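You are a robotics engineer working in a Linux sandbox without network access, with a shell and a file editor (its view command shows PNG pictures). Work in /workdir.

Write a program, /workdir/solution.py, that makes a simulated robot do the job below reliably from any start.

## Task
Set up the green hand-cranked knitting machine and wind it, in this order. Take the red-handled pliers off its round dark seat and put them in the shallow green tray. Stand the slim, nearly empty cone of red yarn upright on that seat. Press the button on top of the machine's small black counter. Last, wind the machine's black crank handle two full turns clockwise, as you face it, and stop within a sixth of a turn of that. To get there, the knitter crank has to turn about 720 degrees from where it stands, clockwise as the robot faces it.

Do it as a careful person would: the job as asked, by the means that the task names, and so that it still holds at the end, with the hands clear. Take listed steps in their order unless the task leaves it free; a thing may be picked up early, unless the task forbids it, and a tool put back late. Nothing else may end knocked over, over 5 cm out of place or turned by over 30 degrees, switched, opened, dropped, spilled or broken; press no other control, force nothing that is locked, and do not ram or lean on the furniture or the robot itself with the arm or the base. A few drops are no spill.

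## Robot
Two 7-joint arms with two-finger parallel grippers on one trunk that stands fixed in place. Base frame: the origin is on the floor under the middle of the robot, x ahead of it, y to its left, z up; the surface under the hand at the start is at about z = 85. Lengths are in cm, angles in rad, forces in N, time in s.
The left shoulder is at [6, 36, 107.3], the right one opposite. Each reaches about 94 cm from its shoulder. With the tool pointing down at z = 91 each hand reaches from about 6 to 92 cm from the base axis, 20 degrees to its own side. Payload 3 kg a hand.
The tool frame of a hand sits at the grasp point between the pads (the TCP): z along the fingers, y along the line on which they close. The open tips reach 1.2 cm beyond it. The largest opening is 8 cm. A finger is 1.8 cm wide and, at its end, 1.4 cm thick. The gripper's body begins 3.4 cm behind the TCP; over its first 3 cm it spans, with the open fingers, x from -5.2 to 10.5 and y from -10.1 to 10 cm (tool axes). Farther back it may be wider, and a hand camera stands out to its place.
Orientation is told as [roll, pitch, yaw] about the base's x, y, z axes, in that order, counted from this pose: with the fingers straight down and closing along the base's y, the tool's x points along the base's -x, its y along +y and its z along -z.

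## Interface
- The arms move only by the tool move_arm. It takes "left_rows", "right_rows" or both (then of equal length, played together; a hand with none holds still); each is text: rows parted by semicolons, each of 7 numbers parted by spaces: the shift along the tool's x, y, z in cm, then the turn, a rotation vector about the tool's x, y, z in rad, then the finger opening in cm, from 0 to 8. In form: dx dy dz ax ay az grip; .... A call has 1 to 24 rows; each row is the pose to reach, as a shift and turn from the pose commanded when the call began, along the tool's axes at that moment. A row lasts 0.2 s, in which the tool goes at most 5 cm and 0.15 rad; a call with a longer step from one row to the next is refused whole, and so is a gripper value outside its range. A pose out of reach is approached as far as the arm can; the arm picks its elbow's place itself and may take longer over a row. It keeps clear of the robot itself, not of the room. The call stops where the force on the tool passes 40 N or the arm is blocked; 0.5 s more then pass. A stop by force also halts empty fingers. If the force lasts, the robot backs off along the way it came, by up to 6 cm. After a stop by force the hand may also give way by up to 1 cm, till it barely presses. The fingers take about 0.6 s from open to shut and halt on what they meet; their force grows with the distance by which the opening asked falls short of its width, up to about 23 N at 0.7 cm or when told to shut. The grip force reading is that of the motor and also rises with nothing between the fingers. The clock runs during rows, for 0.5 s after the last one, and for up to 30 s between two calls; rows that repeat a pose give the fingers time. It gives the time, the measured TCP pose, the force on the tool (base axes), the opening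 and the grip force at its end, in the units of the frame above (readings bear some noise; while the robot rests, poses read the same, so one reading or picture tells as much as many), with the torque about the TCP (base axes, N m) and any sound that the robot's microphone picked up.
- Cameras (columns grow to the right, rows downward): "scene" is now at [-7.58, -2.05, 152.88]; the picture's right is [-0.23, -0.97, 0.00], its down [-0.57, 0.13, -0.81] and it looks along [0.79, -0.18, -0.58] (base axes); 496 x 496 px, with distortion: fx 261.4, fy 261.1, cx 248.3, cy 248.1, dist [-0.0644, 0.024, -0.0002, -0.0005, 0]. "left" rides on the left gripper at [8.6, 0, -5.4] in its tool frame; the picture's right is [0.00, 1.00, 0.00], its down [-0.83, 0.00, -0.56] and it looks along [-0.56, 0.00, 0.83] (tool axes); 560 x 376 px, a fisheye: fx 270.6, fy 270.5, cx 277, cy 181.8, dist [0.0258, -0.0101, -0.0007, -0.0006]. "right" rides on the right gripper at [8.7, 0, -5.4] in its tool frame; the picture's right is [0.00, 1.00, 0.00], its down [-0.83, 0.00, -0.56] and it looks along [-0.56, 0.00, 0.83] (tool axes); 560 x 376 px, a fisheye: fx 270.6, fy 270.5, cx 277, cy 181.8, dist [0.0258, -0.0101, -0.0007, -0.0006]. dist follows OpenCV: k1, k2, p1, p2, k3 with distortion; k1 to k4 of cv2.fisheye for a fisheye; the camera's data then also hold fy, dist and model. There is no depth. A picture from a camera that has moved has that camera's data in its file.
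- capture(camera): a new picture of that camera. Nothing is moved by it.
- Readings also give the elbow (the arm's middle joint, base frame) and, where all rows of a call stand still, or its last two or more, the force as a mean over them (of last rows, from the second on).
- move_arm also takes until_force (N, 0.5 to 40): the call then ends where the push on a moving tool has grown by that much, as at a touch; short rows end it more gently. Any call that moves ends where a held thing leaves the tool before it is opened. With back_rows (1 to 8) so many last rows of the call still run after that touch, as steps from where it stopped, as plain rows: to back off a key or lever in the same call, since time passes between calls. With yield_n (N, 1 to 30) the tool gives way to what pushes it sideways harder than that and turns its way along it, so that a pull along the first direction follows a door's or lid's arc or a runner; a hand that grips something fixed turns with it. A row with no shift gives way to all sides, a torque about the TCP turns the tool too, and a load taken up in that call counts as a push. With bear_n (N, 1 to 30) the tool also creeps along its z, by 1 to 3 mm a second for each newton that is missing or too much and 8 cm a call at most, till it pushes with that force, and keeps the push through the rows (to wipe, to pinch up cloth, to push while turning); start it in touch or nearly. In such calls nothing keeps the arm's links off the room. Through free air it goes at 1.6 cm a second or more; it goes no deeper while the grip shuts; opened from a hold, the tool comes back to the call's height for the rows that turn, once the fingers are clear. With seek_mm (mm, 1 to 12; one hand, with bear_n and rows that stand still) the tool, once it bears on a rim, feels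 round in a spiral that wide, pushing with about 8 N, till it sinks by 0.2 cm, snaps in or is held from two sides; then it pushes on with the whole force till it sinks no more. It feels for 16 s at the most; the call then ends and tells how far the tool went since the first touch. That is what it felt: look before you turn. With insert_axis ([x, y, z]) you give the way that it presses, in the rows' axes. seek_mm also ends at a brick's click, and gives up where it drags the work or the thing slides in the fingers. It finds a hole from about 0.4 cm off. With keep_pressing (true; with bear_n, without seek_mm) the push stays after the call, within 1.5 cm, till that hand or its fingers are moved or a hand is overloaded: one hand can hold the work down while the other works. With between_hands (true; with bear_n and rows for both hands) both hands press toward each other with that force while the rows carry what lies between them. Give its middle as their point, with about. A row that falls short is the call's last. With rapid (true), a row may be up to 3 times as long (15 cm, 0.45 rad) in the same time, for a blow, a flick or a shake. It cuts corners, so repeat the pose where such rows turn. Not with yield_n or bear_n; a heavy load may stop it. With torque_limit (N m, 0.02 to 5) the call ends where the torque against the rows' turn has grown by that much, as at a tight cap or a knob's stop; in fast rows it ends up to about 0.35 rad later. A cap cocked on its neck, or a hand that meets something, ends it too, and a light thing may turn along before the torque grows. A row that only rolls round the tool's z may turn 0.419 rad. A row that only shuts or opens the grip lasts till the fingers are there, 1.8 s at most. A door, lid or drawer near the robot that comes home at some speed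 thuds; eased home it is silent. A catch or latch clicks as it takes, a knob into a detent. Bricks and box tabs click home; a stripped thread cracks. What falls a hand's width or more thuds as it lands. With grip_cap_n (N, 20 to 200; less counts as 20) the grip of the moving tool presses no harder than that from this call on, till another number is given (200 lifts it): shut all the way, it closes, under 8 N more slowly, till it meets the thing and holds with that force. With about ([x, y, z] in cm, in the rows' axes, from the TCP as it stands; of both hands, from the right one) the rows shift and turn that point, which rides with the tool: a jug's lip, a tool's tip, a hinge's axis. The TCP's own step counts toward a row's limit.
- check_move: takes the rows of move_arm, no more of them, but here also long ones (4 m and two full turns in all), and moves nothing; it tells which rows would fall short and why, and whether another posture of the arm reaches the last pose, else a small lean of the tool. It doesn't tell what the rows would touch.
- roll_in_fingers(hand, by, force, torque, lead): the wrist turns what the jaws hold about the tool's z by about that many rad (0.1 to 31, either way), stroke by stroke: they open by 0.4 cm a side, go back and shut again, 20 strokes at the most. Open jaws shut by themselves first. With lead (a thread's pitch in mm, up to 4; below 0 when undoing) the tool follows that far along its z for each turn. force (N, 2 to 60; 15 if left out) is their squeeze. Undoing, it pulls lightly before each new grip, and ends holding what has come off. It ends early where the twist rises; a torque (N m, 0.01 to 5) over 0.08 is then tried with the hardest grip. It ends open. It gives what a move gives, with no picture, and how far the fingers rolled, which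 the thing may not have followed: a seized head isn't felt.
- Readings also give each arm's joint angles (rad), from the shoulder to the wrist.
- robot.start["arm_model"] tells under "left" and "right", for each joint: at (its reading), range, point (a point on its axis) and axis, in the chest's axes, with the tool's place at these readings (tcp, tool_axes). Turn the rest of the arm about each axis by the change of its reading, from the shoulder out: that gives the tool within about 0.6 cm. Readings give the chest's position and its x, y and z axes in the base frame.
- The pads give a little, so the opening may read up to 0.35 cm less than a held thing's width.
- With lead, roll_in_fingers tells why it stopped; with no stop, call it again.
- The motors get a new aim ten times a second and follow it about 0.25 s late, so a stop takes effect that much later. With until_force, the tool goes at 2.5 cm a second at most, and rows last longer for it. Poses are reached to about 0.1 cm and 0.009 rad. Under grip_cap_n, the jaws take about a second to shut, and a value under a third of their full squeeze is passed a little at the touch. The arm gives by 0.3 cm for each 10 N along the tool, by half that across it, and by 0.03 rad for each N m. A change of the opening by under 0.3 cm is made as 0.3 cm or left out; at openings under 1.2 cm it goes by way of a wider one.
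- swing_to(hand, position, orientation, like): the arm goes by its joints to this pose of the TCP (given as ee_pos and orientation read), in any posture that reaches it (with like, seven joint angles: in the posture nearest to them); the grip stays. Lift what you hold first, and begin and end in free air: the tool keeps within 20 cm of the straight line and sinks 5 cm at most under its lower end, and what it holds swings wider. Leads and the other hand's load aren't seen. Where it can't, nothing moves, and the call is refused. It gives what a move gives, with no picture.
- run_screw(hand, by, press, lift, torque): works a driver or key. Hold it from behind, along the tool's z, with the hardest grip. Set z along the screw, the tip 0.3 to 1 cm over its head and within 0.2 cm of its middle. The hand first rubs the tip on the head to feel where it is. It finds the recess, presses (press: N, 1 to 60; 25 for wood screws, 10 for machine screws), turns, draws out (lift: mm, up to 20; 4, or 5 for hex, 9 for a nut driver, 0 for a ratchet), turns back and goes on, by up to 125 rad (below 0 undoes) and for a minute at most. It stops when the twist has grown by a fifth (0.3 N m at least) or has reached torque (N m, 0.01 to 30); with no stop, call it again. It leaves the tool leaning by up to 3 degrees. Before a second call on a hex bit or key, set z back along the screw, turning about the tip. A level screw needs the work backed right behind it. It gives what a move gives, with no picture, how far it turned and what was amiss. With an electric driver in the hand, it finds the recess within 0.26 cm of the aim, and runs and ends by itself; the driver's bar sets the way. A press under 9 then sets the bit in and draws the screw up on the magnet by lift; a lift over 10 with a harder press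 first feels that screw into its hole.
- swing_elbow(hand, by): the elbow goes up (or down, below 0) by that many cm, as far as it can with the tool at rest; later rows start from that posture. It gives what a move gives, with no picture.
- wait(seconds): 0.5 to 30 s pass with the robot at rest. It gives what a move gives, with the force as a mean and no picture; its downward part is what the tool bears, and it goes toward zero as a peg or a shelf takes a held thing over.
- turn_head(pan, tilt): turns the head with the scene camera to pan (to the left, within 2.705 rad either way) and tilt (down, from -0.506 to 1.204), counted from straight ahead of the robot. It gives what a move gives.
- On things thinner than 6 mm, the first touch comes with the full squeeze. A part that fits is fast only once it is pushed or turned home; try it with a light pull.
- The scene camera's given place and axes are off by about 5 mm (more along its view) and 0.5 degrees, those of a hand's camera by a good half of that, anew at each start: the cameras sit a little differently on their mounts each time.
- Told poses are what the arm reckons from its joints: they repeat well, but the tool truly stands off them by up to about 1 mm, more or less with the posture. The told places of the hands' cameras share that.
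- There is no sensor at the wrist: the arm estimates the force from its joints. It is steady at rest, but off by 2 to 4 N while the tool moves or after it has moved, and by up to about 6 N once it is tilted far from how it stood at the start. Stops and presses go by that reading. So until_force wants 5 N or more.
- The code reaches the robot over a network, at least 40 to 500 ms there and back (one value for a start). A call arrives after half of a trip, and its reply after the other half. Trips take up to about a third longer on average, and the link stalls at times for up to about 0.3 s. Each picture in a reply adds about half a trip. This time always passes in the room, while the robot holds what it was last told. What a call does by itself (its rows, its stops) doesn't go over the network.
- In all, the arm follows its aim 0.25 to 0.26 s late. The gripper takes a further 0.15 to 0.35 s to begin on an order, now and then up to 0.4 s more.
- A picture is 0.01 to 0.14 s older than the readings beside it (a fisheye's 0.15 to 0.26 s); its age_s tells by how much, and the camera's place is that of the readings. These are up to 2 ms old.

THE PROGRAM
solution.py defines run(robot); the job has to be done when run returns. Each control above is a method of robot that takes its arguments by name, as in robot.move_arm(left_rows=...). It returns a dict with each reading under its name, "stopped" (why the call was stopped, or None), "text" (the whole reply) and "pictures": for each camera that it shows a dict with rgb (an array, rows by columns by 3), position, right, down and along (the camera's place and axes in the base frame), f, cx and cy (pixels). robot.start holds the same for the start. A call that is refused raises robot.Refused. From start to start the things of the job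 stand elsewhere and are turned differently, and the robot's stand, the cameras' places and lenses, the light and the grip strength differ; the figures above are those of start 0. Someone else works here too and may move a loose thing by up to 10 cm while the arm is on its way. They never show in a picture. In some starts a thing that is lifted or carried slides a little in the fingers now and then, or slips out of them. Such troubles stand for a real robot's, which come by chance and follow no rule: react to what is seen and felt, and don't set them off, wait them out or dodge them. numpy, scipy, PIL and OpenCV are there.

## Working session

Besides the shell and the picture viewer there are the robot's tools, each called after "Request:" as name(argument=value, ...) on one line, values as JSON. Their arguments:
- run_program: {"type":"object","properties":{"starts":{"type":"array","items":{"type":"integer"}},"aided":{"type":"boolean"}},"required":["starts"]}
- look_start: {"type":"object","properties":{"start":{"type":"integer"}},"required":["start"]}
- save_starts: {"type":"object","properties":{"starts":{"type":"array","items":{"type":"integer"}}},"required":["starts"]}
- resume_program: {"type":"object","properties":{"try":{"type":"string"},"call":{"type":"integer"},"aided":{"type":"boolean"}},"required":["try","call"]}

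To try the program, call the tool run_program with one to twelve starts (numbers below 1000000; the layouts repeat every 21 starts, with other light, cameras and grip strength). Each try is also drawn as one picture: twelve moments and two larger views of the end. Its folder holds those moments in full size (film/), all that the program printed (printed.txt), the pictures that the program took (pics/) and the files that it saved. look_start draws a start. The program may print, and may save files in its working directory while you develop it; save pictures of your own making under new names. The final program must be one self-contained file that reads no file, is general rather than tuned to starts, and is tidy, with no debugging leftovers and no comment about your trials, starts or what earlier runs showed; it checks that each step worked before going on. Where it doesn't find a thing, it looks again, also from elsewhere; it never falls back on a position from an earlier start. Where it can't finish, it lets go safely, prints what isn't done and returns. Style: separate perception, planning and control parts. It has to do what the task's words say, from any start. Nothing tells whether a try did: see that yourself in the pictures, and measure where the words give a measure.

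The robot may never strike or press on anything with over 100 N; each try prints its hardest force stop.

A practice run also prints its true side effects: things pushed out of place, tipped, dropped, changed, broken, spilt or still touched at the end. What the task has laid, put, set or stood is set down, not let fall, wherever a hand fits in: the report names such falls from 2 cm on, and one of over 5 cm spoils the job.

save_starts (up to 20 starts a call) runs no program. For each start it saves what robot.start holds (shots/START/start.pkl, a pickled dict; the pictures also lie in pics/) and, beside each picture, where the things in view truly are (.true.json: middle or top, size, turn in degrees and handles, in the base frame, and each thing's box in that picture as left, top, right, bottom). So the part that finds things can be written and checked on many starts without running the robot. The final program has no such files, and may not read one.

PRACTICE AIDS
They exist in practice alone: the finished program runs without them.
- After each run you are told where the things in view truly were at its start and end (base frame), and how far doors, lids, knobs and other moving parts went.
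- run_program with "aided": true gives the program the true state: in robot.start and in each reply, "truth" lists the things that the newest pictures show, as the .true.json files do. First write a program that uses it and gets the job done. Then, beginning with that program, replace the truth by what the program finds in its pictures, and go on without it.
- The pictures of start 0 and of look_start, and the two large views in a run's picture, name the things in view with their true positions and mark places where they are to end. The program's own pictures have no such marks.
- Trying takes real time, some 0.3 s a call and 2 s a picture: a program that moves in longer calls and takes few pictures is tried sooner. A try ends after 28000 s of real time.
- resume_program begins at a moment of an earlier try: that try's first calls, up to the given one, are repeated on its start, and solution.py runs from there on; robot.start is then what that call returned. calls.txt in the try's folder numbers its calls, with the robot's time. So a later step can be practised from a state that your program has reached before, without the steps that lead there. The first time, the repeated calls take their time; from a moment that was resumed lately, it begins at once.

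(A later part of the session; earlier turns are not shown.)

```bash
cd /workdir && sed -n 341,700p src/c_plan.py
```

```text
    def __init__(self, arm, posture, scene, other_arm, attempt=0):
        self.arm, self.posture, self.scene, self.other_arm = arm, posture, scene, other_arm
        self.random, self.variety = np.random.default_rng(attempt), 0.3 * attempt

    def room(self, *without):
        return Room(self.scene, self.other_arm, without)

    def outward(self, point):
        return bearing(point - self.arm.shoulder)

    def self_clearance(self, q):
        """Gap between the wrist or hand and the robot's own arm base, upper arm and head post."""
        links = self.arm.links(q)
        ends = carried(np.array([(0, 0, -4, 11), (0, 0, -22, 10)]), *links[-1])
        base = np.hypot(*np.moveaxis(ends[..., :2] - self.arm.shoulder[:2], -1, 0))
        base = np.hypot(base, np.maximum(ends[..., 2] - self.arm.shoulder[2], 0)) - 12
        upper = np.linalg.norm(ends[..., :3] - (links[2][0] + 16 * links[2][1][..., 2])[..., None, :], axis=-1) - 9
        limbs = self.arm.spheres(q, HAND_SPHERES[-12:])
        post = np.hypot(limbs[..., 0] + 8, limbs[..., 1]) - limbs[..., 3] - 10
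        return np.minimum((np.minimum(base, upper) - ends[..., 3]).min(-1), post.min(-1))

    def best_start(self, room, path, starts=None):
        """Cost and posture in which to begin a path so that the arm can follow it freely, or None."""
        if starts is None:
            starts = self.arm.postures(path[0])
            if not len(starts) or not len(self.arm.postures(path[-1])):
                return None
            starts = starts[room.clearance(self.arm.spheres(starts)) > 2]
            starts = starts[np.argsort(self.posture_cost(starts))[:60]]
            starts = starts[::max(1, len(starts) // 20)]
        if not len(starts):
            return None
        trail, good = self.arm.follow(starts, path)
        if not good.any():
            return None
        trail = trail[::-2][::-1, good]
        gap = np.minimum(room.clearance(self.arm.spheres(trail)), self.self_clearance(trail) + 2).min(0)
        cost = (self.posture_cost(starts[good]) + 0.3 * np.maximum(7 - gap, 0)
                + 4 * np.maximum(0.4 - self.arm.slack(trail).min(0), 0) + self.variety * self.random.random())
        cost[gap < 2] = np.inf
        return (cost.min(), starts[good][cost.argmin()]) if np.isfinite(cost.min()) else None

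    def can_follow(self, path, *without):
        """Whether the arm gets along a path from its present posture."""
        return self.best_start(self.room(*without), path, self.posture[None]) is not None

    def posture_cost(self, q):
        """Low for postures near the present one with the elbow up."""
        elbow = self.arm.links(q)[3][0][..., 2] - self.arm.shoulder[2]
        return (0.25 * np.abs(q - self.posture) @ JOINT_COST + 0.03 * np.maximum(15 - elbow, 0)
                + 0.3 * np.maximum(np.abs(q[..., [0, 2, 4]]) - 1.3, 0).sum(-1))

    def hand_fits(self, room, path, gap, body=0.3, fingers=0.05):
        return (room.clearance(along(path, HAND_SPHERES)).min() > body
                and room.clearance(along(path, finger_spheres(gap))).min() > fingers)

    def swing(self, goal, gap, load=None, without=()):
        """Postures that lead to a goal by straight joint moves through free air, or None."""
        room, start = self.room(*without), self.posture
        extra = np.vstack([HAND_SPHERES, finger_spheres(gap)] + ([] if load is None else [load]))

        def margin(q):
            return np.minimum(room.clearance(self.arm.spheres(q, extra)), self.self_clearance(q) + 4)

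        ends = np.array([start, goal])
        at_ends = np.minimum(margin(ends), 4) - 0.5

        def free(a, b):
            q = np.linspace(a, b, int(np.abs(b - a).max() / 0.04) + 2)
            away = np.abs(q[:, None] - ends).max(-1)
            return (margin(q) > np.minimum((at_ends + 6 * away).min(1), 3.5)).all()

        options = [[]]
        for count, spread in ((1, 0.2), (1, 0.5), (2, 0.3), (2, 0.8)):
            batch = []
            for _ in range(60):
                shares = np.sort(self.random.random(count))[:, None]
                vias = start + shares * (goal - start) + self.random.normal(0, spread, (count, 7))
                vias[:, 1] -= self.random.random(count) * 0.9 * np.sign(vias[:, 1] + 0.8)
                batch.append(list(np.clip(vias, self.arm.low + 0.15, self.arm.high - 0.15)))
            options += sorted(batch, key=lambda v: (np.abs(np.diff([start, *v, goal], axis=0)) @ JOINT_COST).sum())
        for vias in options:
            stops = [start, *vias, goal]
            if (margin(np.array(stops))[1:-1] > 4).all() and all(free(a, b) for a, b in zip(stops, stops[1:])):
                return stops[1:]
        return None

    def viewpoints(self, target, distance):
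        """(cost, posture) pairs from which the hand's camera has a free view of a point, best first."""
        room, found = self.room(), []
        for side, slant, over in itertools.product((0, -0.6, 0.6, -1.3, 1.3), (0.2, 0.45, 0.7, 0.95), (True, False)):
            sight = turn(2, self.outward(target) + side) @ turn(1, -slant) @ -Z
            axes = aimed(self.outward(target) + side, slant + (0.72 if over else -0.72), over)
            eye = target - distance * sight
            pose = Pose(eye - axes @ CAMERA_PLACE, axes)
            if (self.hand_fits(room, [pose], OPEN, 5, 5)
                    and room.clearance(beads(eye, target - 11 * sight, 8, 3.5)) > 0
                    and (start := self.best_start(room, [pose]))):
                found.append((start[0] + 1.5 * slant + 0.4 * abs(side), start[1]))
        return sorted(found, key=lambda option: option[0])

    def visit(self, cargo, tool, gap, room, spare=0.05):
        """Cost and posture for coming at a tool pose from its standoff, or None."""
        path = cargo.approach(tool)
        if not len(self.arm.postures(tool)) or not self.hand_fits(room, path, gap, fingers=spare):
            return None
        return self.best_start(room, path)

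    def carries(self, cargo, grip, start, end):
        """Ways to carry a thing from one tool pose to another, low and short ones first.

        Each is three legs: up, across, down. Ways that pass the standing cone closely come last.
        """
        room, cone = self.room(cargo.name), self.scene.cone
        load = np.vstack([grip.load, finger_spheres(grip.release)])
        up_from, up_to = (pose.R @ grip.hold.R.T @ Z for pose in (start, end))
        righting = unit(np.cross(up_from, up_to)) * np.arccos(np.clip(up_from @ up_to, -1, 1))
        spin = rotvec(end.R @ (rotation(righting) @ start.R).T)[2]
        middle = (start.p + end.p) / 2
        inward = unit((self.arm.shoulder - middle) * (1, 1, 0))
        vias = [middle] + [middle + reach * turn(2, angle) @ inward
                           for reach in (8, 16, 26) for angle in np.arange(0, 6.2, np.pi / 4)]
        options = []
        for via, angle in itertools.product(vias, (spin, spin - np.copysign(2 * np.pi, spin))):
            if abs(angle) > 4.4:
                continue
            length = np.linalg.norm(via - start.p) + np.linalg.norm(end.p - via)
            shares = np.linspace(0, 1, int(max(length / 2.0, (abs(angle) + np.linalg.norm(righting)) / 0.09)) + 2)
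            axes = turn(2, shares * angle) @ rotation(shares[:, None] * righting) @ start.R
            bend = (0, np.clip(np.linalg.norm(via - start.p) / max(length, 1e-3), 0.01, 0.99), 1)
            places = np.column_stack([np.interp(shares, bend, c) for c in zip(start.p, via, end.p)])
            hanging = carried(load, np.zeros_like(places), axes)
            places[:, 2] = room.floor + SEAT_TOP - (hanging[..., 2] - hanging[..., 3]).min(1)
            swept = carried(np.vstack([load, HAND_SPHERES]), places, axes)
            berth = np.inf if cargo is CONE else np.hypot(*(swept[..., :2] - cone(8 * Z)[:2]).T).min()
            options += [(length + 2 * height + 10 * abs(angle) + 4 * np.clip(10 - berth, 0, 5),
                         places + height * Z, axes) for height in cargo.heights]
        for _, places, axes in sorted(options, key=lambda option: option[0]):
            if (room.clearance(carried(load, places, axes)).min() < 1.0
                    or room.clearance(carried(HAND_SPHERES, places, axes)).min() < 1.5):
                continue
            across = [Pose(p, R) for p, R in zip(places, axes)]
            up, down = line(start, across[0], 1.5), line(across[-1], end, 1.5)
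            if room.clearance(along(up + down, HAND_SPHERES)).min() > 0.2:
                yield up, across[1:], down

    def landings(self, cargo, grip, start):
        """(cost, tool pose, posture) in which a grip can set a thing down at one of its goals, best first."""
        room, found = self.room(cargo.name), []
        for cost, goal in cargo.goals(self.scene, grip):
            tool = goal * grip.hold
            if visit := self.visit(cargo, tool, grip.release, room):
                found.append((cost + visit[0] + 0.3 * start.angle(tool), tool, visit[1]))
        return sorted(found, key=lambda landing: landing[0])

    def picks(self, cargo, spare, count=25):
        """The best (cost, posture, grip) for taking a thing; room beside the fingers counts."""
        pose, room, found = getattr(self.scene, cargo.name), self.room(), []
        costs, grips = zip(*cargo.grips(self.scene))
        fingers = np.vstack([along([pose * grip.reach], finger_spheres(grip.opening)) for grip in grips])
        costs = np.array(costs) + 8 * np.maximum(0.75 - room.clearance(fingers + (0, 0, 0.6, 0)), 0)
        costs[room.clearance(fingers) < spare] = np.inf
        for i in np.argsort(costs):
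            if np.isinf(costs[i]) or (len(found) >= count and costs[i] > min(pick[0] for pick in found)):
                break
            if visit := self.visit(cargo, pose * grips[i].reach, grips[i].opening, room, spare):
                found.append((costs[i] + visit[0], visit[1], grips[i]))
        return sorted(found, key=lambda pick: pick[0])[:count]

    def transfer(self, cargo, spare=0.05):
        """The best pick from which a thing can be brought to a goal: (cost, posture, grip), or None.

        The fingers keep some room to spare; with less than none they may brush what lies beside it.
        """
        pose, free_room = getattr(self.scene, cargo.name), self.room(cargo.name)
        by_swing, tries = None, 0
        for cost, posture, grip in self.picks(cargo, spare):
            tool = pose * grip.reach
            for end_cost, end, _ in self.landings(cargo, grip, tool)[:4]:
                by_swing = by_swing or (cost + end_cost + 5, posture, grip)
                for up, across, down in itertools.islice(self.carries(cargo, grip, tool, end), 0, 12, 4):
                    if start := self.best_start(free_room, cargo.approach(tool) + up + across + down):
                        return cost + end_cost, start[1], grip
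                    tries += 1
            if tries > 40:
                break
        return by_swing

    def delivery(self, cargo, grip, start):
        """The way from the present pose to a goal with the thing in hand, as its three legs, or None."""
        for _, end, _ in self.landings(cargo, grip, start)[:8]:
            for up, across, down in itertools.islice(self.carries(cargo, grip, start, end), 16):
                if self.can_follow(up + across + down, cargo.name):
                    return up, across, down
        return None

    def pinches(self):
        """(cost, grip) for sliding the pliers, also askew and far from their middle; it turns them as it shuts."""
        scene, pliers, shape = self.scene, self.scene.pliers, PLIERS.shape(0.0)
        for (site, most_skew, opening), share, half_turn, pitch, roll, over in itertools.product(
                PLIERS.PINCHES, (0, -0.5, 0.5, -0.8, 0.8, -1, 1), (0, np.pi),
                np.radians([0, 15, 25, 35, 42, 47, 51]), np.radians([0, -3, 3, -6, 6]), (True, False)):
            point, skew = pliers(site * X), share * most_skew
            if abs(wrap(pliers.yaw + skew + half_turn - self.outward(point))) < (1.3 if pitch else np.pi / 2):
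                level = max(point[2] - PLIERS_RISE, surface_under(point, scene.machine, scene.tray))
                axes = turn(2, pliers.yaw + skew + half_turn) @ turn(0, roll) @ aimed(0, pitch, over)
                pinch = resting(axes, point, level, opening)
                pinched = Pose(point, turn(2, skew) @ pliers.R) * Pose(-site * X)
                yield (1.5 * share ** 2 + pitch + 4 * abs(roll) + 0.3 * (OPEN - opening),
                       Grip(pliers.inverse() * pinch, pinched.inverse() * pinch, opening, min(opening, 6.2), 0.0, shape))

    def drag(self):
        """Slide pliers to where they can be picked: (cost, posture, grip, path in the tool's axes), or None."""
        room, free_room = self.room(), self.room("pliers")
        for cost, grip in sorted(self.pinches(), key=lambda option: option[0]):
            pinch, load = self.scene.pliers * grip.reach, grip.load
            if (gap_between(load, HAND_SPHERES) < 0.15 or not self.hand_fits(room, [pinch], grip.opening)
                    or gap_between(replace(grip, hold=grip.reach).load, finger_spheres(grip.opening)) < 0.35
                    or not len(self.arm.postures(pinch))):
                continue
            approach = PLIERS.approach(pinch, 1.0)
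            if not self.hand_fits(room, approach, grip.opening) or not self.best_start(free_room, approach):
                continue
            for end in self.drag_ends(pinch, grip, free_room):
                slide = line(pinch, end, 1.0, 0.06)
                gaps = free_room.clearance(along([pinch, *slide], load) + (0, 0, 1.5, 0.5))
                if (gaps.min() > min(gaps[0] - 0.1, 0.3) and self.hand_fits(free_room, slide, grip.opening)
                        and (start := self.best_start(free_room, approach + slide))):
                    return cost + start[0], start[1], grip, [pinch.inverse() * pose for pose in slide]
        return None

    def drag_ends(self, pinch, grip, room):
        """Tool poses that leave pinched pliers clearly easier to take, best first."""
        def hardship(tool):
            pliers = tool * grip.hold.inverse()
            remoteness = max(np.hypot(*(pliers.p - self.arm.shoulder)[:2]) - 62, 0)
            askew = abs(wrap(2 * (out - pliers.yaw))) / 2
            astride_seat = max(2.5 - abs(np.hypot(*self.scene.machine.local(pliers(X))[:2]) - SEAT_RADIUS), 0)
            crowding = max(2 - room.clearance(carried(PLIERS.ELBOW_ROOM, pliers.p, turn(2, pliers.yaw))), 0)
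            return 0.3 * remoteness + 3 * askew * min(remoteness / 5, 1) + astride_seat + 1.5 * crowding

        out = self.outward(pinch.p)
        ends = [Pose(pinch.p - pull * turn(2, out + swerve) @ X, turn(2, twist) @ pinch.R)
                for pull in (7, 4) for swerve in np.arange(-3, 3.1, 0.5) for twist in (0, 0.35, -0.35, 0.7, -0.7)]
        bar = hardship(pinch) - 1
        options = [(hardship(end) + 0.5 * end.angle(pinch), end) for end in ends]
        return [end for cost, end in sorted(options, key=lambda option: option[0]) if cost < bar][:24]

    def press(self, button):
        """The shut fingers over the button: (cost, posture, pose with their tip on it), or None."""
        room, options = self.room("button"), []
        for heading, pitch, over in itertools.product(np.arange(-3, 3.2, 0.5), (0, 0.15, 0.3, 0.45), (True, False)):
            axes = aimed(self.outward(button) + heading, pitch, over)
            low_edge = -np.sign(axes[2, 0]) * min(4 * pitch, 0.7)
            tool = Pose(button - axes @ (low_edge, 0, FINGER_REACH), axes)
            path = [tool.moved(9 * Z), *line(tool.moved(9 * Z), tool)]
            spare = room.clearance(along(path, HAND_SPHERES)).min()
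            if spare > 1.5 and (start := self.best_start(room, path)):
                options.append((start[0] + 4 * pitch + 0.5 * max(3.5 - spare, 0), start[1], tool))
        return min(options, key=lambda option: option[0], default=None)

    def winding(self, angle, span):
        """How to hold the hand for winding on from an angle: (cost, posture, fork), or None."""
        room, options = self.room("crank"), []
        holds = [(3 * abs(droop - 0.3) + 3 * abs(swivel), droop, swivel)
                 for droop in (0.2, 0.35, 0.5, 0.62) for swivel in (0, -0.2, 0.2, -0.4, 0.4)]
        for cost, droop, swivel in sorted(holds):
            if options and min(option[0] for option in options) < cost + 1.5:
                break
            fork = Fork(self.scene.machine, droop, swivel)
            path = [fork.waiting(angle), *fork.entry(angle)]
            for start, end in fork.strokes(angle, angle + span):
                path += fork.reset(path[-1], start, end) + fork.stroke(start, end)
            path += fork.exit(path[-1])
            if self.hand_fits(room, path, Fork.GAP, 1.3, 1.3) and (start := self.best_start(room, path)):
                options.append((cost + start[0], start[1], fork))
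        return min(options, key=lambda option: option[0], default=None)


@dataclass(frozen=True)
class Fork:
    """The open fingers round the crank's handle.

    The handle does not spin on its pin, so it is held loosely and the hand rolls with it, one pad
    always pushing square on. Twice a turn, with the handle at one side, the hand rolls back.
    """
    machine: Pose
    droop: float
    swivel: float
    GAP, DEPTH = 6.0, 1.7

    def at(self, angle, roll=0.0):
        """The tool centred on the handle."""
        axes = aimed(self.swivel, np.pi / 2 - self.droop, True) @ turn(2, roll)
        return self.machine * Pose(handle_point(angle, HANDLE_END + self.DEPTH), axes)

    def pushing(self, angle, roll):
        """The tool with its trailing pad against the handle."""
        tool = self.at(angle, roll)
        ahead = tool.R[:, 1] * np.sign(tool.R[:, 1] @ self.machine.R @ (0, np.cos(angle), np.sin(angle)))
        slope = ahead @ self.machine.R[:, 0]
        upright_share = np.sqrt(1 - slope ** 2)
        bulk = max(self.DEPTH * slope + HANDLE_RADIUS * upright_share,
                   (HANDLE_RADIUS - FINGER_REACH * slope) / upright_share)
        return tool.moved((self.GAP / 2 - bulk) * ahead)

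    def waiting(self, angle):
        return self.at(angle).moved(self.machine.R @ (-5.5, 0, 3))

    def entry(self, angle):
        return line(self.waiting(angle), self.at(angle), 1.0)

    def exit(self, tool):
        angle = crank_angle(self.machine.local(tool.p))
        return line(tool, self.at(angle)) + line(self.at(angle), self.waiting(angle))

    @staticmethod
    def strokes(angle, goal):
        sides = np.pi * (np.arange(np.floor(angle / np.pi), goal / np.pi + 1) + 0.5)
        stops = [angle, *sides[(sides > angle + 0.4) & (sides < goal - 0.4)], goal]
        return list(zip(stops, stops[1:]))

    @staticmethod
    def level_angle(start, end):
        """The angle of a stroke at which the camera is on top."""
        return np.pi * np.round((start + end) / 2 / np.pi)

    def reset(self, tool, start, end):
        """Roll back round the resting handle, to where a stroke begins."""
        level, ready = self.at(start), self.at(start, start - self.level_angle(start, end))
        return line(tool, level, turn_step=0.13) + line(level, ready, turn_step=0.13)

    def stroke(self, start, end):
        """Push the handle from one angle to another, then centre the fingers on it again."""
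        level = self.level_angle(start, end)
        angles = np.linspace(start, end, int((end - start) / 0.11) + 2)
        path = [self.pushing(angle, angle - level) for angle in (start, *angles, end)]
        return path + line(path[-1], self.at(end, end - level), 1.0)
```

```bash
cd /workdir && cat src/d_control.py src/e_job.py
```

```text
# =============================================================================
# Control: readings, pictures and elementary moves
# =============================================================================

class Unfinished(Exception):
    """A step that cannot be done."""


class Body:
    """The robot, with its latest readings."""
    MOST_ROWS = 24

    def __init__(self, robot):
        self.robot, self.state = robot, robot.start
        self.arms = {hand: Arm(hand, robot.start["arm_model"][hand], robot.start["chest position"])
                     for hand in HANDS}
        self.opening = {hand: float(np.clip(round(self.gap(hand), 1), 0, OPEN)) for hand in HANDS}

    def tool(self, hand):
        axes = Rotation.from_euler("xyz", self.state[hand + "_orientation"]).as_matrix()
        return Pose(self.state[hand + "_ee_pos"], axes @ FINGERS_DOWN)

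    def posture(self, hand):
        return np.array(self.state[hand + "_joint angles"])

    def gap(self, hand):
        return self.state[hand + "_finger_gap"]

    def force(self, hand):
        return np.array(self.state[hand + "_wrist_force"])

    def held_width(self, hand):
        """The width of what the shut fingers hold, once they press on it; about zero if they are empty."""
        for _ in range(3):
            if self.state[hand + "_finger_force"] < 8:
                self.state = self.robot.wait(seconds=0.6)
        return self.gap(hand)

    def look(self, hand):
        return View(self.robot.capture(camera=hand)["pictures"][hand], self.tool(hand), self.gap(hand))

    def look_round(self, pan, tilt):
        self.state = self.robot.turn_head(pan=float(pan), tilt=float(tilt))
        return View(self.robot.capture(camera="scene")["pictures"]["scene"])

    def follow(self, hand, path, **options):
        """Move the tool through poses, one a row; tells whether nothing stopped it."""
        path = list(path)
        while path:
            origin = self.tool(hand)
            path = line(origin, path[0], 4.5, 0.14) + path[1:]
            poses, path = path[:self.MOST_ROWS], path[self.MOST_ROWS:]
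            rows = [(*origin.local(pose.p), *rotvec(origin.R.T @ pose.R), self.opening[hand]) for pose in poses]
            if not self._play(hand, rows, **options):
                return False
        return True

    def reach(self, hand, pose, step=2.0, **options):
        return self.follow(hand, line(self.tool(hand), pose, step), **options)

    def set_fingers(self, hand, opening):
        if opening != self.opening[hand]:
            self.opening[hand] = opening
            self._play(hand, [(0, 0, 0, 0, 0, 0, opening)] * 2)

    def lower(self, hand, pose):
        """Bring what the hand holds down to a pose or a little beyond, till it rests on something."""
        self.reach(hand, pose.moved(0.8 * Z), 1.0, until_force=7)
        lowest, height = pose.moved(-1.5 * Z), np.inf
        while lowest.p[2] + 0.2 < self.tool(hand).p[2] < height - 0.15:
            height = self.tool(hand).p[2]
            self.reach(hand, lowest, 0.2, until_force=5)

    def push_down(self, hand, depth, most_force):
        """Press down in small steps, to the stop after a click; tells whether there was a click."""
        rest, clicked = self.force(hand), False
        step = (*self.tool(hand).R.T @ (-0.2 * Z), 0, 0, 0, self.opening[hand])
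        for _ in range(round(depth / 0.2)):
            self._play(hand, [step])
            clicked |= "click" in str(self.state.get("heard"))
            if self.force(hand)[2] - rest[2] > (10 if clicked else most_force):
                break
        return clicked

    def _play(self, hand, rows, **options):
        text = "; ".join(" ".join(f"{value:.4f}" for value in row) for row in rows)
        self.state = self.robot.move_arm(**{hand + "_rows": text}, **options)
        return not self.state["stopped"]

    def swing(self, hand, postures):
        """Go by the joints through postures, in short hops; tells whether the arm got there."""
        for goal in postures:
            start = self.posture(hand)
            hops = int(np.abs(goal - start)[:6].max() / 0.9) + 1
            for share in np.arange(1, hops + 1) / hops:
                posture = start + share * (goal - start)
                tool = self.arms[hand].tool(posture)
                try:
                    self.state = self.robot.swing_to(
                        hand=hand, position=tool.p.tolist(), like=posture.tolist(),
                        orientation=Rotation.from_matrix(tool.R @ FINGERS_DOWN).as_euler("xyz").tolist())
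                except self.robot.Refused:
                    continue
                if self.state["stopped"]:
                    return False
            if self.tool(hand).distance(self.arms[hand].tool(goal)) > 3:
                return False
        return True


class Mover:
    """Takes the arms from place to place; while one works, the other is parked."""

    def __init__(self, body, scene):
        self.body, self.scene = body, scene

    def planner(self, hand, attempt=0):
        other_arm = self.body.arms[OTHER[hand]].spheres(PARKED, HAND_SPHERES)
        return Planner(self.body.arms[hand], self.body.posture(hand), self.scene, other_arm, attempt)

    def best_plan(self, plan_with, attempt):
        """The cheaper of the two arms' plans as (hand, *plan), without its cost; or None."""
        plans = [(plan[0], hand, *plan[1:]) for hand in HANDS if (plan := plan_with(self.planner(hand, attempt)))]
        return min(plans, key=lambda plan: plan[0])[1:] if plans else None

    def fold_arms(self):
        """Park both arms before anything is known of the bench: first inward, then aside."""
        for hand in HANDS:
            folded = self.body.posture(hand)
            folded[1::2] = PARKED[1::2]
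            self.body.swing(hand, [folded, PARKED])

    def park(self, hand):
        return np.abs(self.body.posture(hand) - PARKED).max() < 0.35 or self.travel(hand, PARKED)

    def go(self, hand, posture):
        return self.park(OTHER[hand]) and self.travel(hand, posture)

    def travel(self, hand, posture, load=None, without=()):
        for attempt in range(3):
            stops = self.planner(hand, attempt).swing(posture, self.body.opening[hand], load, without)
            if stops and self.body.swing(hand, stops):
                return True
            self.rise(hand, 6)
        return False

    def rise(self, hand, height):
        """Lift the hand, straight up or up and back, whichever is freer."""
        tool, room = self.body.tool(hand), self.planner(hand).room()
        ways = [line(tool, tool.backed(back).moved(height * Z)) for back in (0, height / 2)]
        self.body.follow(hand, max(ways, key=lambda way: min(room.clearance(along(way, HAND_SPHERES)).min(), 1.0)))
# =============================================================================
# The job
# =============================================================================

class Lookout:
    """Keeps the scene up to date, and moves head and hands to where they can see."""
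    HEAD_AIMS = ((0.0, 0.72), (0.5, 0.72), (-0.5, 0.72), (0.0, 0.5), (0.0, 0.95))
    # Places in the machine's axes from which the hands' cameras cover the bench.
    SEARCH_SPOTS = ((-5, 0, 2), (-32, 22, 0), (-32, -8, 0), (-32, -38, 0), (0, 24, 0))

    def __init__(self, body, mover, scene):
        self.body, self.mover, self.scene = body, mover, scene
        self.forget_pliers()

    def forget_pliers(self):
        """The pliers may have moved: earlier pictures of them no longer count."""
        self.sightings, self.pliers_known = [], False

    def spot(self, name, view):
        """Look for the tray, cone or pliers in a picture; note its pose and tell whether that is now known."""
        scene = self.scene
        if name == "pliers":
            return self.spot_pliers(view)
        if name == "tray":
            pose = scene.tray and find_tray(view, scene.tray) or find_tray(view)
        else:
            pose = find_cone(view, scene.machine, scene.cone)
        if pose:
            setattr(scene, name, pose)
        return pose is not None

    def spot_pliers(self, view):
        """Where the pliers may be propped up on something, it takes pictures from two places to know them."""
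        scene = self.scene
        found = self.pliers_known and track_pliers(view, scene.pliers, scene.spread, scene.cone)
        if not found:
            found = find_pliers(view, scene.machine, scene.tray, scene.cone, scene.pliers)
            if found is None:
                return False
            others = [other for other in self.sightings if other.agrees(found)]
            self.sightings = others + [found] * (view.tool is not None)
            self.pliers_known = view.tool is not None and surely_level(found, scene.machine)
            others = sorted((other for other in others if other.parallax(found) > 0.2), key=found.parallax)
            if others and view.tool is not None and not self.pliers_known:
                found = fit_leaning_pliers([found, *others[-2:]], scene.machine, scene.tray)
                self.pliers_known = found.convinces(0.6)
        scene.pliers, scene.spread = found.pose, found.spread
        return self.pliers_known

    def overviews(self):
        for pan, tilt in self.HEAD_AIMS:
            yield self.body.look_round(pan, tilt)

    def close_views(self, point, count=3, distance=28):
        """Pictures of a point by the hands' cameras, each from another place."""
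        options = [(cost, hand, posture) for hand in HANDS
                   for cost, posture in self.mover.planner(hand).viewpoints(point, distance)]
        visited = []
        for _, hand, posture in sorted(options, key=lambda option: option[0]):
            eye = self.body.arms[hand].tool(posture)(CAMERA_PLACE)
            if len(visited) < count and all(np.linalg.norm(eye - place) > 8 for place in visited):
                visited.append(eye)
                if self.mover.go(hand, posture):
                    yield self.body.look(hand)

    def survey(self):
        """Find everything that the job needs, first from the head, then the machine from close by."""
        scene = self.scene
        for view in self.overviews():
            scene.machine = scene.machine or find_machine(view)
            if scene.winder is None:
                scene.winder = find_winder(view)
            if scene.machine and all([getattr(scene, name) or self.spot(name, view) for name in ("cone", "tray")]):
                scene.crank = find_crank(view, scene.machine) or 0.0
                if scene.winder is not None:
                    break
        if scene.machine is None:
            raise Unfinished("the knitting machine is not to be seen")
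        self.search("cone")
        self.search("tray")
        for view in self.close_views(scene.machine((-3, -3, 2)), 4):
            if self.refine_machine(view):
                self.spot("pliers", view)
                break
        else:
            raise Unfinished("the machine's seat cannot be made out from close by")
        if not self.pliers_known:
            self.search("pliers")

    def refine_machine(self, view):
        scene = self.scene
        machine = refine_machine(view, scene.machine, cone_cover(scene.cone) + pliers_cover(scene.pliers))
        scene.machine = machine or scene.machine
        return machine is not None

    def tray_unmoved(self, view):
        """Whether a picture, even of a part of the tray only, agrees with its noted pose."""
        noted = self.scene.tray
        tray = find_tray(view, noted)
        return tray is not None and tray.distance(noted) < 2.0 and tray.angle(noted) < 0.12

    def inspect(self, name):
        """Look from close by at the place where a thing was last."""
        pose = getattr(self.scene, name)
        point, distance = (pose(8 * Z), 30) if name == "cone" else (pose.p + 2 * Z, 28)
        return any(self.spot(name, view) for view in self.close_views(point, 3, distance))

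    def search(self, name):
        """Find a thing: where it was last, then from the head, then all over the bench."""
        if getattr(self.scene, name) and self.inspect(name):
            return
        for hand in HANDS:
            self.mover.park(hand)
        sweep = (view for spot in self.SEARCH_SPOTS for view in self.close_views(self.scene.machine(spot), 1, 36))
        for view in itertools.chain(self.overviews(), sweep):
            before = getattr(self.scene, name)
            self.spot(name, view)
            if getattr(self.scene, name) is not before and self.inspect(name):
                return
        raise Unfinished(f"the {name} cannot be found")

    def crank(self, view, near):
        """Note the crank's angle, in the turn that is nearest to a given one; tell whether it was seen."""
        angle = find_crank(view, self.scene.machine)
        if angle is not None:
            self.scene.crank = near + wrap(angle - near)
        return angle is not None


class Job:
    """The steps of the job. Each one checks its outcome, tries again, and raises Unfinished at last."""
    ATTEMPTS = 8
    WINDING = 4 * np.pi
    EMPTY = 0.6  # shut fingers that read less than this hold nothing

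    def __init__(self, robot):
        self.scene, self.body = Scene(), Body(robot)
        self.mover = Mover(self.body, self.scene)
        self.lookout = Lookout(self.body, self.mover, self.scene)
        self.fallen = False  # whether the thing being moved was last let fall, not set down

    def steps(self):
        return [("look over the bench", self.prepare),
                ("put the pliers in the tray", lambda: self.bring(PLIERS)),
                ("stand the cone on the seat", lambda: self.bring(CONE)),
                ("press the counter's button", self.press_button),
                ("wind the crank two turns", self.wind),
                ("check that everything is still in place", self.check)]

    def prepare(self):
        self.mover.fold_arms()
        self.lookout.survey()

    # ---- pliers and cone

    def bring(self, cargo):
        """Set a thing down in its place, and see that it is there. One that falls into place is set down anew."""
        self.fallen = False
        for attempt in range(self.ATTEMPTS):
            plan = self.plan_for(cargo, attempt)
            landed = plan is not None and self.handle(cargo, *plan)
            self.review(cargo, plan and plan[0], landed)
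            if cargo.arrived(self.scene) and not (self.fallen and plan and attempt < self.ATTEMPTS - 1):
                return
        raise Unfinished(f"the {cargo.name} could not be put in place")

    def plan_for(self, cargo, attempt):
        """How to carry a thing to its place; pliers that offer no good grip are first slid elsewhere."""
        plan = self.mover.best_plan(lambda planner: planner.transfer(cargo), attempt)
        if cargo.arrived(self.scene):
            return plan
        if cargo is PLIERS and (plan is None or (attempt == 0 and np.hypot(*plan[2].hold.p[:2]) > 1.5)):
            plan = self.mover.best_plan(Planner.drag, attempt) or plan
        return plan or self.mover.best_plan(lambda planner: planner.transfer(cargo, spare=-0.4), attempt)

    def review(self, cargo, hand, landed):
        """See where a thing is after a go at it; where that is not as expected, look more closely."""
        lookout, scene = self.lookout, self.scene
        view = hand and self.body.look(hand)
        seen = view and lookout.spot(cargo.name, view) and landed == cargo.arrived(scene)
        if cargo is PLIERS and scene.pliers.distance(scene.tray) < 24:
            if not (seen and landed and lookout.tray_unmoved(view)):
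                lookout.search("tray")
        if not seen:
            lookout.search(cargo.name)

    def handle(self, cargo, hand, posture, grip, slide=None):
        """Take a thing and carry it, or slide it along a path; tells whether it was set down in its place."""
        body, landed = self.body, False
        body.set_fingers(hand, OPEN)
        if not self.mover.go(hand, posture):
            return False
        if self.grasp(hand, cargo, grip):
            if slide:
                body.follow(hand, [body.tool(hand) * pose for pose in slide])
            elif self.holds(hand, grip):
                landed, grip = self.carry(hand, cargo, grip)
                if not landed and body.held_width(hand) > self.EMPTY:
                    body.lower(hand, self.resting_under(hand, grip) * grip.hold)
                self.fallen = body.held_width(hand) < self.EMPTY
            setattr(self.scene, cargo.name, self.resting_under(hand, grip))
        self.let_go(hand, cargo, grip)
        return landed and not self.fallen

    def grasp(self, hand, cargo, grip):
        """Come at a thing in stages, looking at each, and shut the fingers; False if it is not as planned."""
        body = self.body
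        tool = getattr(self.scene, cargo.name) * grip.reach
        for stage in range(2):
            body.reach(hand, cargo.stations(tool)[stage])
            view = body.look(hand)
            if stage and cargo is PLIERS and not view.shows(self.scene.pliers(PLIERS.HANDLES)):
                break
            if not self.lookout.spot(cargo.name, view):
                return False
            expected, tool = tool, getattr(self.scene, cargo.name) * grip.reach
            if tool.distance(expected) > 2.0 or tool.angle(expected) > 0.2:
                return False
        self.lookout.forget_pliers()
        body.set_fingers(hand, grip.opening)
        near = tool.backed(1.0)
        body.follow(hand, line(body.tool(hand), near, 0.5) + line(near, tool, 0.2), until_force=7)
        if body.tool(hand).distance(tool) > cargo.leeway:
            return False
        body.set_fingers(hand, 0.0)
        return body.held_width(hand) > self.EMPTY

    def holds(self, hand, grip):
        width = self.body.held_width(hand)
        return width > self.EMPTY and abs(width - grip.width) < 1.2

    def carry(self, hand, cargo, grip):
        """Take what the hand holds to its place and set it down; gives whether it got there, and the grip."""
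        body = self.body
        for attempt in range(6):
            planner = self.mover.planner(hand, attempt)
            legs = planner.delivery(cargo, grip, body.tool(hand))
            if legs is None:
                if not self.hoist(hand, cargo, grip, planner):
                    break
            elif cargo is PLIERS:
                if not (body.follow(hand, legs[0]) and body.follow(hand, legs[1]) and self.holds(hand, grip)):
                    break
                if self.land_pliers(hand, legs[2][-1]):
                    return True, grip
                if not (self.holds(hand, grip) and self.sight_tray(hand)):
                    break
            else:
                across, grip = self.convey_cone(hand, grip, *legs[:2])
                if not self.holds(hand, grip):
                    break
                if across:
                    body.lower(hand, legs[2][-1])
                    return True, grip
        return False, grip

    def land_pliers(self, hand, tool):
        """Lower the pliers into the tray, if that is where it was; tells whether they got down to its floor."""
        if not self.lookout.tray_unmoved(self.body.look(hand)):
            return False
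        self.body.lower(hand, tool)
        return self.body.tool(hand).p[2] < tool.p[2] + 1.3

    def sight_tray(self, hand):
        """Find the tray anew from higher up, with the pliers in hand; tells whether it was seen."""
        for height in (17, 25):
            self.mover.rise(hand, BENCH_Z + height - self.body.tool(hand).p[2])
            if self.lookout.spot("tray", self.body.look(hand)):
                return True
        return any(self.lookout.spot("tray", view) for view in self.lookout.overviews())

    def convey_cone(self, hand, grip, up, across):
        """Carry the cone in short stretches, for as long as it stays put between the fingers.

        Gives whether it went all the way, and the grip as it is now.
        """
        body = self.body
        width = body.held_width(hand)
        for stretch in [up] + [across[i:i + 4] for i in range(0, len(across), 4)]:
            went = body.follow(hand, stretch)
            if body.held_width(hand) < self.EMPTY:
                return False, grip
            view = body.look(hand)
            assumed = view.tool * grip.hold.inverse()
            cone = find_held_cone(view, assumed) or assumed.backed((width - view.gap) / CONE_TAPER)
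            if not went or cone.distance(assumed) > 1.2:
                return False, replace(grip, hold=cone.inverse() * view.tool)
        return True, grip

    def hoist(self, hand, cargo, grip, planner):
        """Swing a thing to over its place, where the arm cannot go there on a level path."""
        landings = planner.landings(cargo, grip, self.body.tool(hand))
        if not landings:
            return False
        self.mover.rise(hand, 10)
        return self.mover.travel(hand, landings[0][2], grip.load, (cargo.name,)) and self.holds(hand, grip)

    def resting_under(self, hand, grip):
        """The pose that the thing in hand has once it is lowered straight onto what is under it."""
        pose = self.body.tool(hand) * grip.hold.inverse()
        spheres = carried(grip.shape, pose.p, pose.R)
        level = surface_under(pose.p, self.scene.machine, self.scene.tray)
        return pose.moved((level - (spheres[:, 2] - spheres[:, 3]).min()) * Z)

    def let_go(self, hand, cargo, grip):
        """Open and withdraw; fingers that have lost the thing withdraw first, so as not to stir it."""
        body = self.body
        if body.opening[hand] == 0 and body.gap(hand) > self.EMPTY:
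            body.set_fingers(hand, grip.release)
        way_out = cargo.approach(body.tool(hand))[-2::-1]
        if self.mover.planner(hand).room(cargo.name).clearance(along(way_out, HAND_SPHERES)).min() > 0:
            body.follow(hand, way_out)
        else:
            self.mover.rise(hand, 10)
        body.set_fingers(hand, OPEN)

    # ---- button

    def press_button(self):
        body, planned = self.body, self.scene.machine(BUTTON)
        for attempt in range(4):
            plan = self.mover.best_plan(lambda planner: planner.press(planned), attempt)
            if plan is None:
                continue
            hand, posture, tool = plan
            body.set_fingers(hand, OPEN)
            if not self.mover.go(hand, posture):
                continue
            body.reach(hand, tool.moved(9 * Z))
            button = find_button(body.look(hand), self.scene.machine)
            if button is not None:
                tool = tool.moved((button - planned) / 2)
            body.set_fingers(hand, 0.0)
            body.reach(hand, tool.moved(0.6 * Z), 1.5, until_force=8)
            clicked = body.push_down(hand, 1.8, 30)
            body.reach(hand, tool.moved(9 * Z))
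            if clicked:
                return
        raise Unfinished("the button did not click")

    # ---- crank

    def wind(self):
        body, scene, goal = self.body, self.scene, None
        for attempt in range(self.ATTEMPTS):
            remaining = self.WINDING if goal is None else goal - scene.crank
            for span in remaining / np.array([1, 2, 4]):
                if plan := self.mover.best_plan(lambda planner: planner.winding(scene.crank, span), attempt):
                    break
            else:
                continue
            hand, posture, fork = plan
            body.set_fingers(hand, Fork.GAP)
            if not self.mover.go(hand, posture):
                continue
            expected = scene.crank
            body.reach(hand, fork.waiting(expected))
            if not self.lookout.crank(body.look(hand), expected):
                continue
            if goal is None:
                goal = scene.crank + self.WINDING
            if abs(scene.crank - expected) < 0.3:
                self.turn_crank(hand, fork, goal if span == remaining else scene.crank + span)
            if goal - scene.crank < 0.35:
                return
        raise Unfinished("the crank could not be wound all the way")

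    def turn_crank(self, hand, fork, stop):
        """Wind toward an angle, stroke by stroke, for as long as the handle is seen to come along."""
        body, scene = self.body, self.scene
        if body.follow(hand, fork.entry(scene.crank), until_force=8):
            for start, end in fork.strokes(scene.crank, stop):
                if body.follow(hand, fork.reset(body.tool(hand), start, end)):
                    body.follow(hand, fork.stroke(start, end))
                scene.crank = (start + end) / 2
                if not self.lookout.crank(body.look(hand), scene.crank) or abs(scene.crank - end) > 0.3:
                    break
        body.follow(hand, fork.exit(body.tool(hand)))
        self.lookout.crank(body.look(hand), scene.crank)

    # ---- the end

    def check(self):
        """Look the bench over once more, and put back what has left its place."""
        for cargo in (PLIERS, CONE):
            self.clear_hands()
            put = getattr(self.scene, cargo.name)
            view = self.body.look_round(bearing(put.p), 0.72)
            self.lookout.spot(cargo.name, view)
            if getattr(self.scene, cargo.name).distance(put) > 4:
                self.lookout.search(cargo.name)
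                if not cargo.arrived(self.scene):
                    self.bring(cargo)

    def clear_hands(self):
        for hand in HANDS:
            self.mover.park(hand)


def run(robot):
    job = Job(robot)
    steps = job.steps()
    for number, (_, step) in enumerate(steps):
        try:
            step()
        except (Unfinished, robot.Refused) as reason:
            print(f"Stopped: {reason}. Not done: " + "; ".join(name for name, _ in steps[number:]) + ".")
            break
    if job.scene.machine is not None:
        job.clear_hands()
```

```bash
cd /workdir && cat dev/dbg.py dev/drop_cone.py dev/drop_pliers.py dev/ed.py dev/log.sh dev/brief.sh dev/lib.py dev/pics.py
```

```text
# ---- development only ----
import time as _time
np.set_printoptions(precision=2, suppress=True, linewidth=200)
import builtins as _b
_log = open('log.txt', 'w'); _TRUE = {}
def print(*a):
    _b.print(*a, file=_log, flush=True)
    t = ' '.join(map(str, a))
    if t.startswith('Stopped') or t.startswith('@'): _b.print(t[:160], end=' | ')
    elif 'REFUSED' in t: _b.print('REFUSED', end=' | ')
    elif 'STOP' in t and 'as much as was asked' not in t: _b.print(t.split()[0], 'LOST' if 'left the tool' in t else t[t.index('STOP'):][:90], end=' | ')
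    elif t.split()[0] in ('hoist', 'rise') or (t.split()[0] in ('grasp', 'carry') and 'False' in t): _b.print(t.split('(')[0].replace('-> None', ''), end='| ')
class _Spy:
    def __init__(s, r): s.r, s.start, s.Refused, s.n, s.hand, s.last = r, r.start, r.Refused, 0, 'left', _TRUE
    def __getattr__(s, name):
        f = getattr(s.r, name)
        def call(**kw):
            try: t = f(**kw)
            except s.Refused as e:
                print('   REFUSED', name, str(e)[:200], kw.get('position'), kw.get('like')); raise
            s.n += 1
            h = kw.get('hand') or ('left' if 'left_rows' in kw else 'right' if 'right_rows' in kw else s.hand); s.hand = h
            if name == 'capture':
                print(f'   #{s.n} capture', kw['camera'])
                for x in t.get('truth', []):
                    if x['name'] in ('pliers', 'nearly empty cone', 'passed sample tray') and 'centre' in x and s.last.get(x['name']) != (v := (x['centre'], x.get('yaw'), x.get('tilt'))):
                        s.last[x['name']] = v; print('      true', x['name'], *v)
            else:
                rows = kw.get(h + '_rows', '')
                print(f"   #{s.n} {name} {h[0]} n={rows.count(';') + 1} t={t['time']} p={t[h + '_ee_pos']} o={t[h + '_orientation']} F={t[h + '_wrist_force']} gap={t[h + '_finger_gap']}/{t[h + '_finger_force']}"
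                      + (f" q={np.array(t[h + '_joint angles'])} d={np.abs(np.array(t[h + '_joint angles']) - kw['like']).max():.2f}" if name == 'swing_to' else '')
                      + (f" STOP {t['stopped']}" if t['stopped'] else '')
                      + ''.join(f' {k}={v}' for k, v in t.items() if 'sound' in k or 'heard' in k))
            return t
        return call
_run = run
def run(robot): _run(_Spy(robot))
def _wrap(cls, name, show=lambda s, r: r):
    f = getattr(cls, name)
    def g(*a, **k):
        t = _time.process_time(); r = f(*a, **k)
        print(f'{name}', *[x if isinstance(x, (str, int, float)) else getattr(x, 'name', '') for x in a[1:]], '->', show(a[0], r), f'({_time.process_time() - t:.1f}s)')
        return r
    setattr(cls, name, g)
def _ps(p): return None if p is None else f'{p.p} rpy {np.degrees(Rotation.from_matrix(p.R).as_euler("xyz")).round()}'
def _cs(c): return f'mid {c(8.7 * Z)} tilt {np.degrees(np.arccos(min(c.R[2, 2], 1))):.0f} to {np.degrees(bearing(c.R[:, 2])):.0f}'
def _gs(x): return f'grip {x.hold.p} op {x.opening:.1f} w {x.width:.1f}' if isinstance(x, Grip) else (x.droop, x.swivel) if isinstance(x, Fork) else type(x).__name__
_spot = Lookout.spot
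def _sp(s, name, *a):
    b = getattr(s.scene, name); r = _spot(s, name, *a); p = getattr(s.scene, name)
    print('spot', name, r, None if p is b else _cs(p) if name == 'cone' else _ps(p), f'spread {s.scene.spread:.2f}' if name == 'pliers' else ''); return r
Lookout.spot = _sp
_wrap(Lookout, 'refine_machine', lambda s, r: (r, _ps(s.scene.machine)))
_wrap(Lookout, 'crank', lambda s, r: (r, round(float(np.degrees(s.scene.crank)))))
_wrap(Lookout, 'search')
_wrap(Mover, 'best_plan', lambda s, r: r and (r[0], r[1], [_gs(x) for x in r[2:]]))
for _n in ('grasp', 'hoist', 'let_go', 'press_button', 'wind', 'check', 'land_pliers'): _wrap(Job, _n)
_wrap(Job, 'convey_cone', lambda s, r: r[0])
_wrap(Job, 'carry', lambda s, r: r[0])
_wrap(Mover, 'rise')
_fb = find_button
def find_button(v, m):
    r = _fb(v, m); print('button', r, m(BUTTON)); return r
_fh = find_held_cone
def find_held_cone(v, g):
    r = _fh(v, g); print('held cone', r and _cs(r), 'assumed', _cs(g)); return r
_wrap(Lookout, 'tray_unmoved')


# ---- development only: recovery drill for the cone ----
def run(robot):
    job = Job(_Spy(robot)); body, scene = job.body, job.scene
    rng = np.random.default_rng(int(abs(robot.start['pictures']['scene']['f']) * 1000) + int(robot.start['pictures']['scene']['rgb'].sum()))
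    count = []; h = job.handle
    def handle(cargo, hand, posture, grip, slide=None):
        count.append(('up' if upright(scene.cone) else 'ly') + f'{np.degrees(np.arccos(-grip.hold.R[2, 2])):.0f}'); return h(cargo, hand, posture, grip, slide)
    job.handle = handle
    job.prepare(); job.bring(PLIERS); count[:] = []
    for k in range(3):
        plan = job.plan_for(CONE, 1)
        if plan is None: print('@no re-pick'); break
        hand, posture, grip = plan
        job.mover.go(hand, posture)
        if not job.grasp(hand, CONE, grip): job.let_go(hand, CONE, grip); job.review(CONE, hand, False); continue
        top = body.tool(hand).moved((BENCH_Z + 4.1 - scene.cone.p[2]) * Z); body.reach(hand, top)
        room = job.mover.planner(hand).room('cone')
        for _ in range(300):
            goal = scene.machine((rng.uniform(-30, -4), rng.uniform(-6, 6), 0)); goal[2] = top.p[2]
            end = Pose(goal, turn(2, rng.uniform(-0.5, 0.9)) @ top.R)
            tip = end * Pose(R=turn(1, rng.choice([-1, 1]) * 0.3))
            tip = Pose(end.p + Z, rotation(0.48 * turn(2, rng.uniform(0, 6.28)) @ X) @ end.R)
            path = line(top, end) + line(end, tip)
            if room.clearance(along(path, np.vstack([grip.load, HAND_SPHERES]))).min() > 1 and job.mover.planner(hand).can_follow(path, 'cone'): break
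        else: print('@no drop site'); path = [top]
        body.follow(hand, path); o = body.tool(hand)
        body._play(hand, [(*o.local(o.p + d * Z), 0, 0, 0, 8) for d in (0, 0, 0, 0, 2, 5, 7)]); body.opening[hand] = 8.0
        scene.cone = job.resting_under(hand, grip); scene.cone.R = np.eye(3); job.mover.rise(hand, 4)
        count[:] = []
        try:
            job.review(CONE, hand, False); tr = _TRUE['nearly empty cone']
            print(f'@drop {k} n{body.robot.n} at {scene.machine.local(tr[0]).round(0)} tilt {tr[2]} err {(scene.cone(8.7 * Z) - tr[0]).round(1)}')
            job.bring(CONE); tr = _TRUE['nearly empty cone']
            print(f'@ok {" ".join(count)} {scene.machine.local(tr[0]).round(1)} t{tr[2]}')
        except Unfinished as e:
            print(f'@FAIL {" ".join(count)} {e}'); break
    job.clear_hands()


# ---- development only: recovery drill for dropped pliers ----
def run(robot):
    job = Job(_Spy(robot)); body, scene = job.body, job.scene
    rng = np.random.default_rng(int(abs(robot.start['pictures']['scene']['f']) * 1000) + int(robot.start['pictures']['scene']['rgb'].sum()))
    count = [0]; h = job.handle
    def handle(cargo, hand, posture, grip, slide=None):
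        count[0] += 1; count.append(('drag' if slide else '') + f'{grip.hold.p[0]:.0f}/{grip.opening:.0f}'); return h(cargo, hand, posture, grip, slide)
    job.handle = handle
    job.prepare(); job.bring(PLIERS)
    for k in range(4):
        plan = job.plan_for(PLIERS, 1)
        if plan is None: print('@no re-pick'); break
        hand, posture, grip = plan
        job.mover.go(hand, posture)
        if not job.grasp(hand, PLIERS, grip): job.let_go(hand, PLIERS, grip); job.review(PLIERS, hand, False); continue
        top = body.tool(hand).moved(6.7 * Z); body.reach(hand, top)
        room = job.mover.planner(hand).room('pliers')
        for _ in range(200):
            way = turn(2, rng.uniform(-1.2, 1.2)) @ unit((scene.machine.p - top.p) * (1, 1, 0))
            end = Pose(top.p + rng.uniform(5, 17) * way, turn(2, rng.uniform(-0.9, 0.9)) @ top.R)
            path = line(top, end) + [end.moved(-2 * way * i) for i in (1, 2)]
            if room.clearance(along(path, np.vstack([grip.load, HAND_SPHERES]))).min() > 2 and job.mover.planner(hand).can_follow(path, 'pliers'): break
        else: print('@no drop site'); end = top
        body.reach(hand, end.moved(2 * way)); o = body.tool(hand)
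        body._play(hand, [(*o.local(o.p - way * d), 0, 0, 0, g) for d, g in ((1.5, 6.5), (3, 6.5), (4.5, 6.5), (6, 6.5), (6, 0), (6, 0), (6, 0))])
        body.held_width(hand); scene.pliers = job.resting_under(hand, grip); job.let_go(hand, PLIERS, grip)
        count[:] = [0]; t0 = body.state['time']
        try:
            job.review(PLIERS, hand, False); tr = _TRUE['pliers']
            print(f'@drop {k} n{body.robot.n} at {scene.tray.local(tr[0]).round(0)} tilt {tr[2]} spr {scene.spread:.2f}')
            job.plan_for = lambda c, a: Job.plan_for(job, c, a + 1)
            job.bring(PLIERS)
            print(f'@ok {" ".join(count[1:])} {scene.tray.local(_TRUE["pliers"][0]).round(1)} t{_TRUE["pliers"][2]}')
        except Unfinished as e:
            print(f'@FAIL {" ".join(count[1:])} {e}'); break
    job.clear_hands()
def sub(f,a,b):
    s=open(f).read(); assert s.count(a)==1,(f,s.count(a),a); open(f,'w').write(s.replace(a,b))
def between(f,a,b,new):
    s=open(f).read(); i=s.index(a); j=s.index(b,i) if b else len(s); open(f,'w').write(s[:i]+new+s[j:])
A,B,C,D,E=['/workdir/src/'+n+'.py' for n in ('a_geometry','b_percept','c_plan','d_control','e_job')]
#!/bin/bash
# usage: log.sh run from to  (filters)
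grep -v "true knitter" runs/$1/log.txt | cut -c1-190 | awk -v a=$2 -v b=$3 '/^   #[0-9]+/{n=substr($1,2)+0} n>=a && n<=b'
#!/bin/bash
dev/log.sh $1 $2 $3 | grep -E "true ${4:-nearly}|best_plan|grasp|carry|^@|spot|STOP|held cone|hoist|convey" | sed 's/array([^)]*), //; s/nearly empty //; s/move_arm/mv/' | cut -c1-${5:-130}
import glob,pickle,json,sys,time
import numpy as np
np.set_printoptions(precision=2,suppress=True,linewidth=200)
for _f in sorted(glob.glob('/workdir/src/*.py')): exec(compile(open(_f).read(),_f,'exec'))
def load(s):
    d=pickle.load(open(f'/workdir/shots/{s}/start.pkl','rb')); T={}
    for c in ['scene','left','right']:
        for t in json.load(open(f'/workdir/shots/{s}/pics/000_{c}.true.json'))['things']:
            T[t['name']+('_top' if 'top' in t else '')]=t
    return d,T
def tool_of(d,h): return Pose(d[h+'_ee_pos'],Rotation.from_euler('xyz',d[h+'_orientation']).as_matrix()@FINGERS_DOWN)
def views(d): return {c:View(p,None if c=='scene' else tool_of(d,c)) for c,p in d['pictures'].items()}
def true_poses(T):
    m=Pose([*T['knitter supply seat_top']['top'][:2],85]); t=T['passed sample tray_top']; tray=Pose.flat(*t['top'][:2],85,np.radians(t['yaw']))
    c=Pose([*T['nearly empty cone']['centre'][:2],85]); p=T['pliers']; pl=Pose.flat(*p['centre'],np.radians(p['yaw']))*Pose([0,.75,0])
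    return m,tray,c,pl
def picview(f,gap=8.0):
    p=json.load(open(f.replace('.png','.json'))); p['rgb']=cv2.imread(f)[:,:,::-1].copy(); v=View(p)
    if v.fisheye:
        Rc=axes_from(np.array([-.563,0,.8265]),Y); R=v.camera.R@Rc.T; v.tool=Pose(v.camera.p-R@[8.6,0,-5.4],R); v.gap=gap
    return v
def overlay(w,parts):
    im=w.rgb[:,:,::-1].copy(); im[~w.seen]//=2; L=w.paint(parts)[0]; e=(L!=np.roll(L,1,0))|(L!=np.roll(L,1,1)); im[e]=(0,255,255); return cv2.resize(im,(330,330))
def setup(s):
    d,T=load(s); m,tray,c,pl=true_poses(T); pl.p[2]=87.9
    sc=Scene(m,tray,c,pl,0.0,m((-13,50.5,0)),0.0); arms={h:Arm(h,d['arm_model'][h],d['chest position']) for h in HANDS}
    P={h:Planner(arms[h],PARKED.copy(),sc,arms[o].spheres(PARKED,HAND_SPHERES)) for h,o in (HANDS,HANDS[::-1])}
    return sc,P
def desc(t): return f'tilt {np.degrees(np.arccos(-t.R[2,2])):.0f} hd {np.degrees(bearing(t.R[:,2])):.0f} side {np.degrees(np.arcsin(t.R[2,1])):.0f}'

def tilted_cone(x, y, z, yaw, tilt): return Pose((x, y, z), turn(2, yaw) @ turn(1, tilt)) * Pose(-CONE_HEIGHT / 2 * Z)
import re,glob,os
def pic(run,call):
    """picture file of a capture call"""
    caps=[(int(m[1]),m[2]) for l in open(f'/workdir/runs/{run}/log.txt') if (m:=re.match(r'\s+#(\d+) capture (\w+)',l))]
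    fs=[f for f in sorted(glob.glob(f'/workdir/runs/{run}/pics/*.png')) if not os.path.basename(f).startswith('000_')]
    assert len(fs)==len(caps),(len(fs),len(caps))
    return fs[[c for c,_ in caps].index(call)]
```

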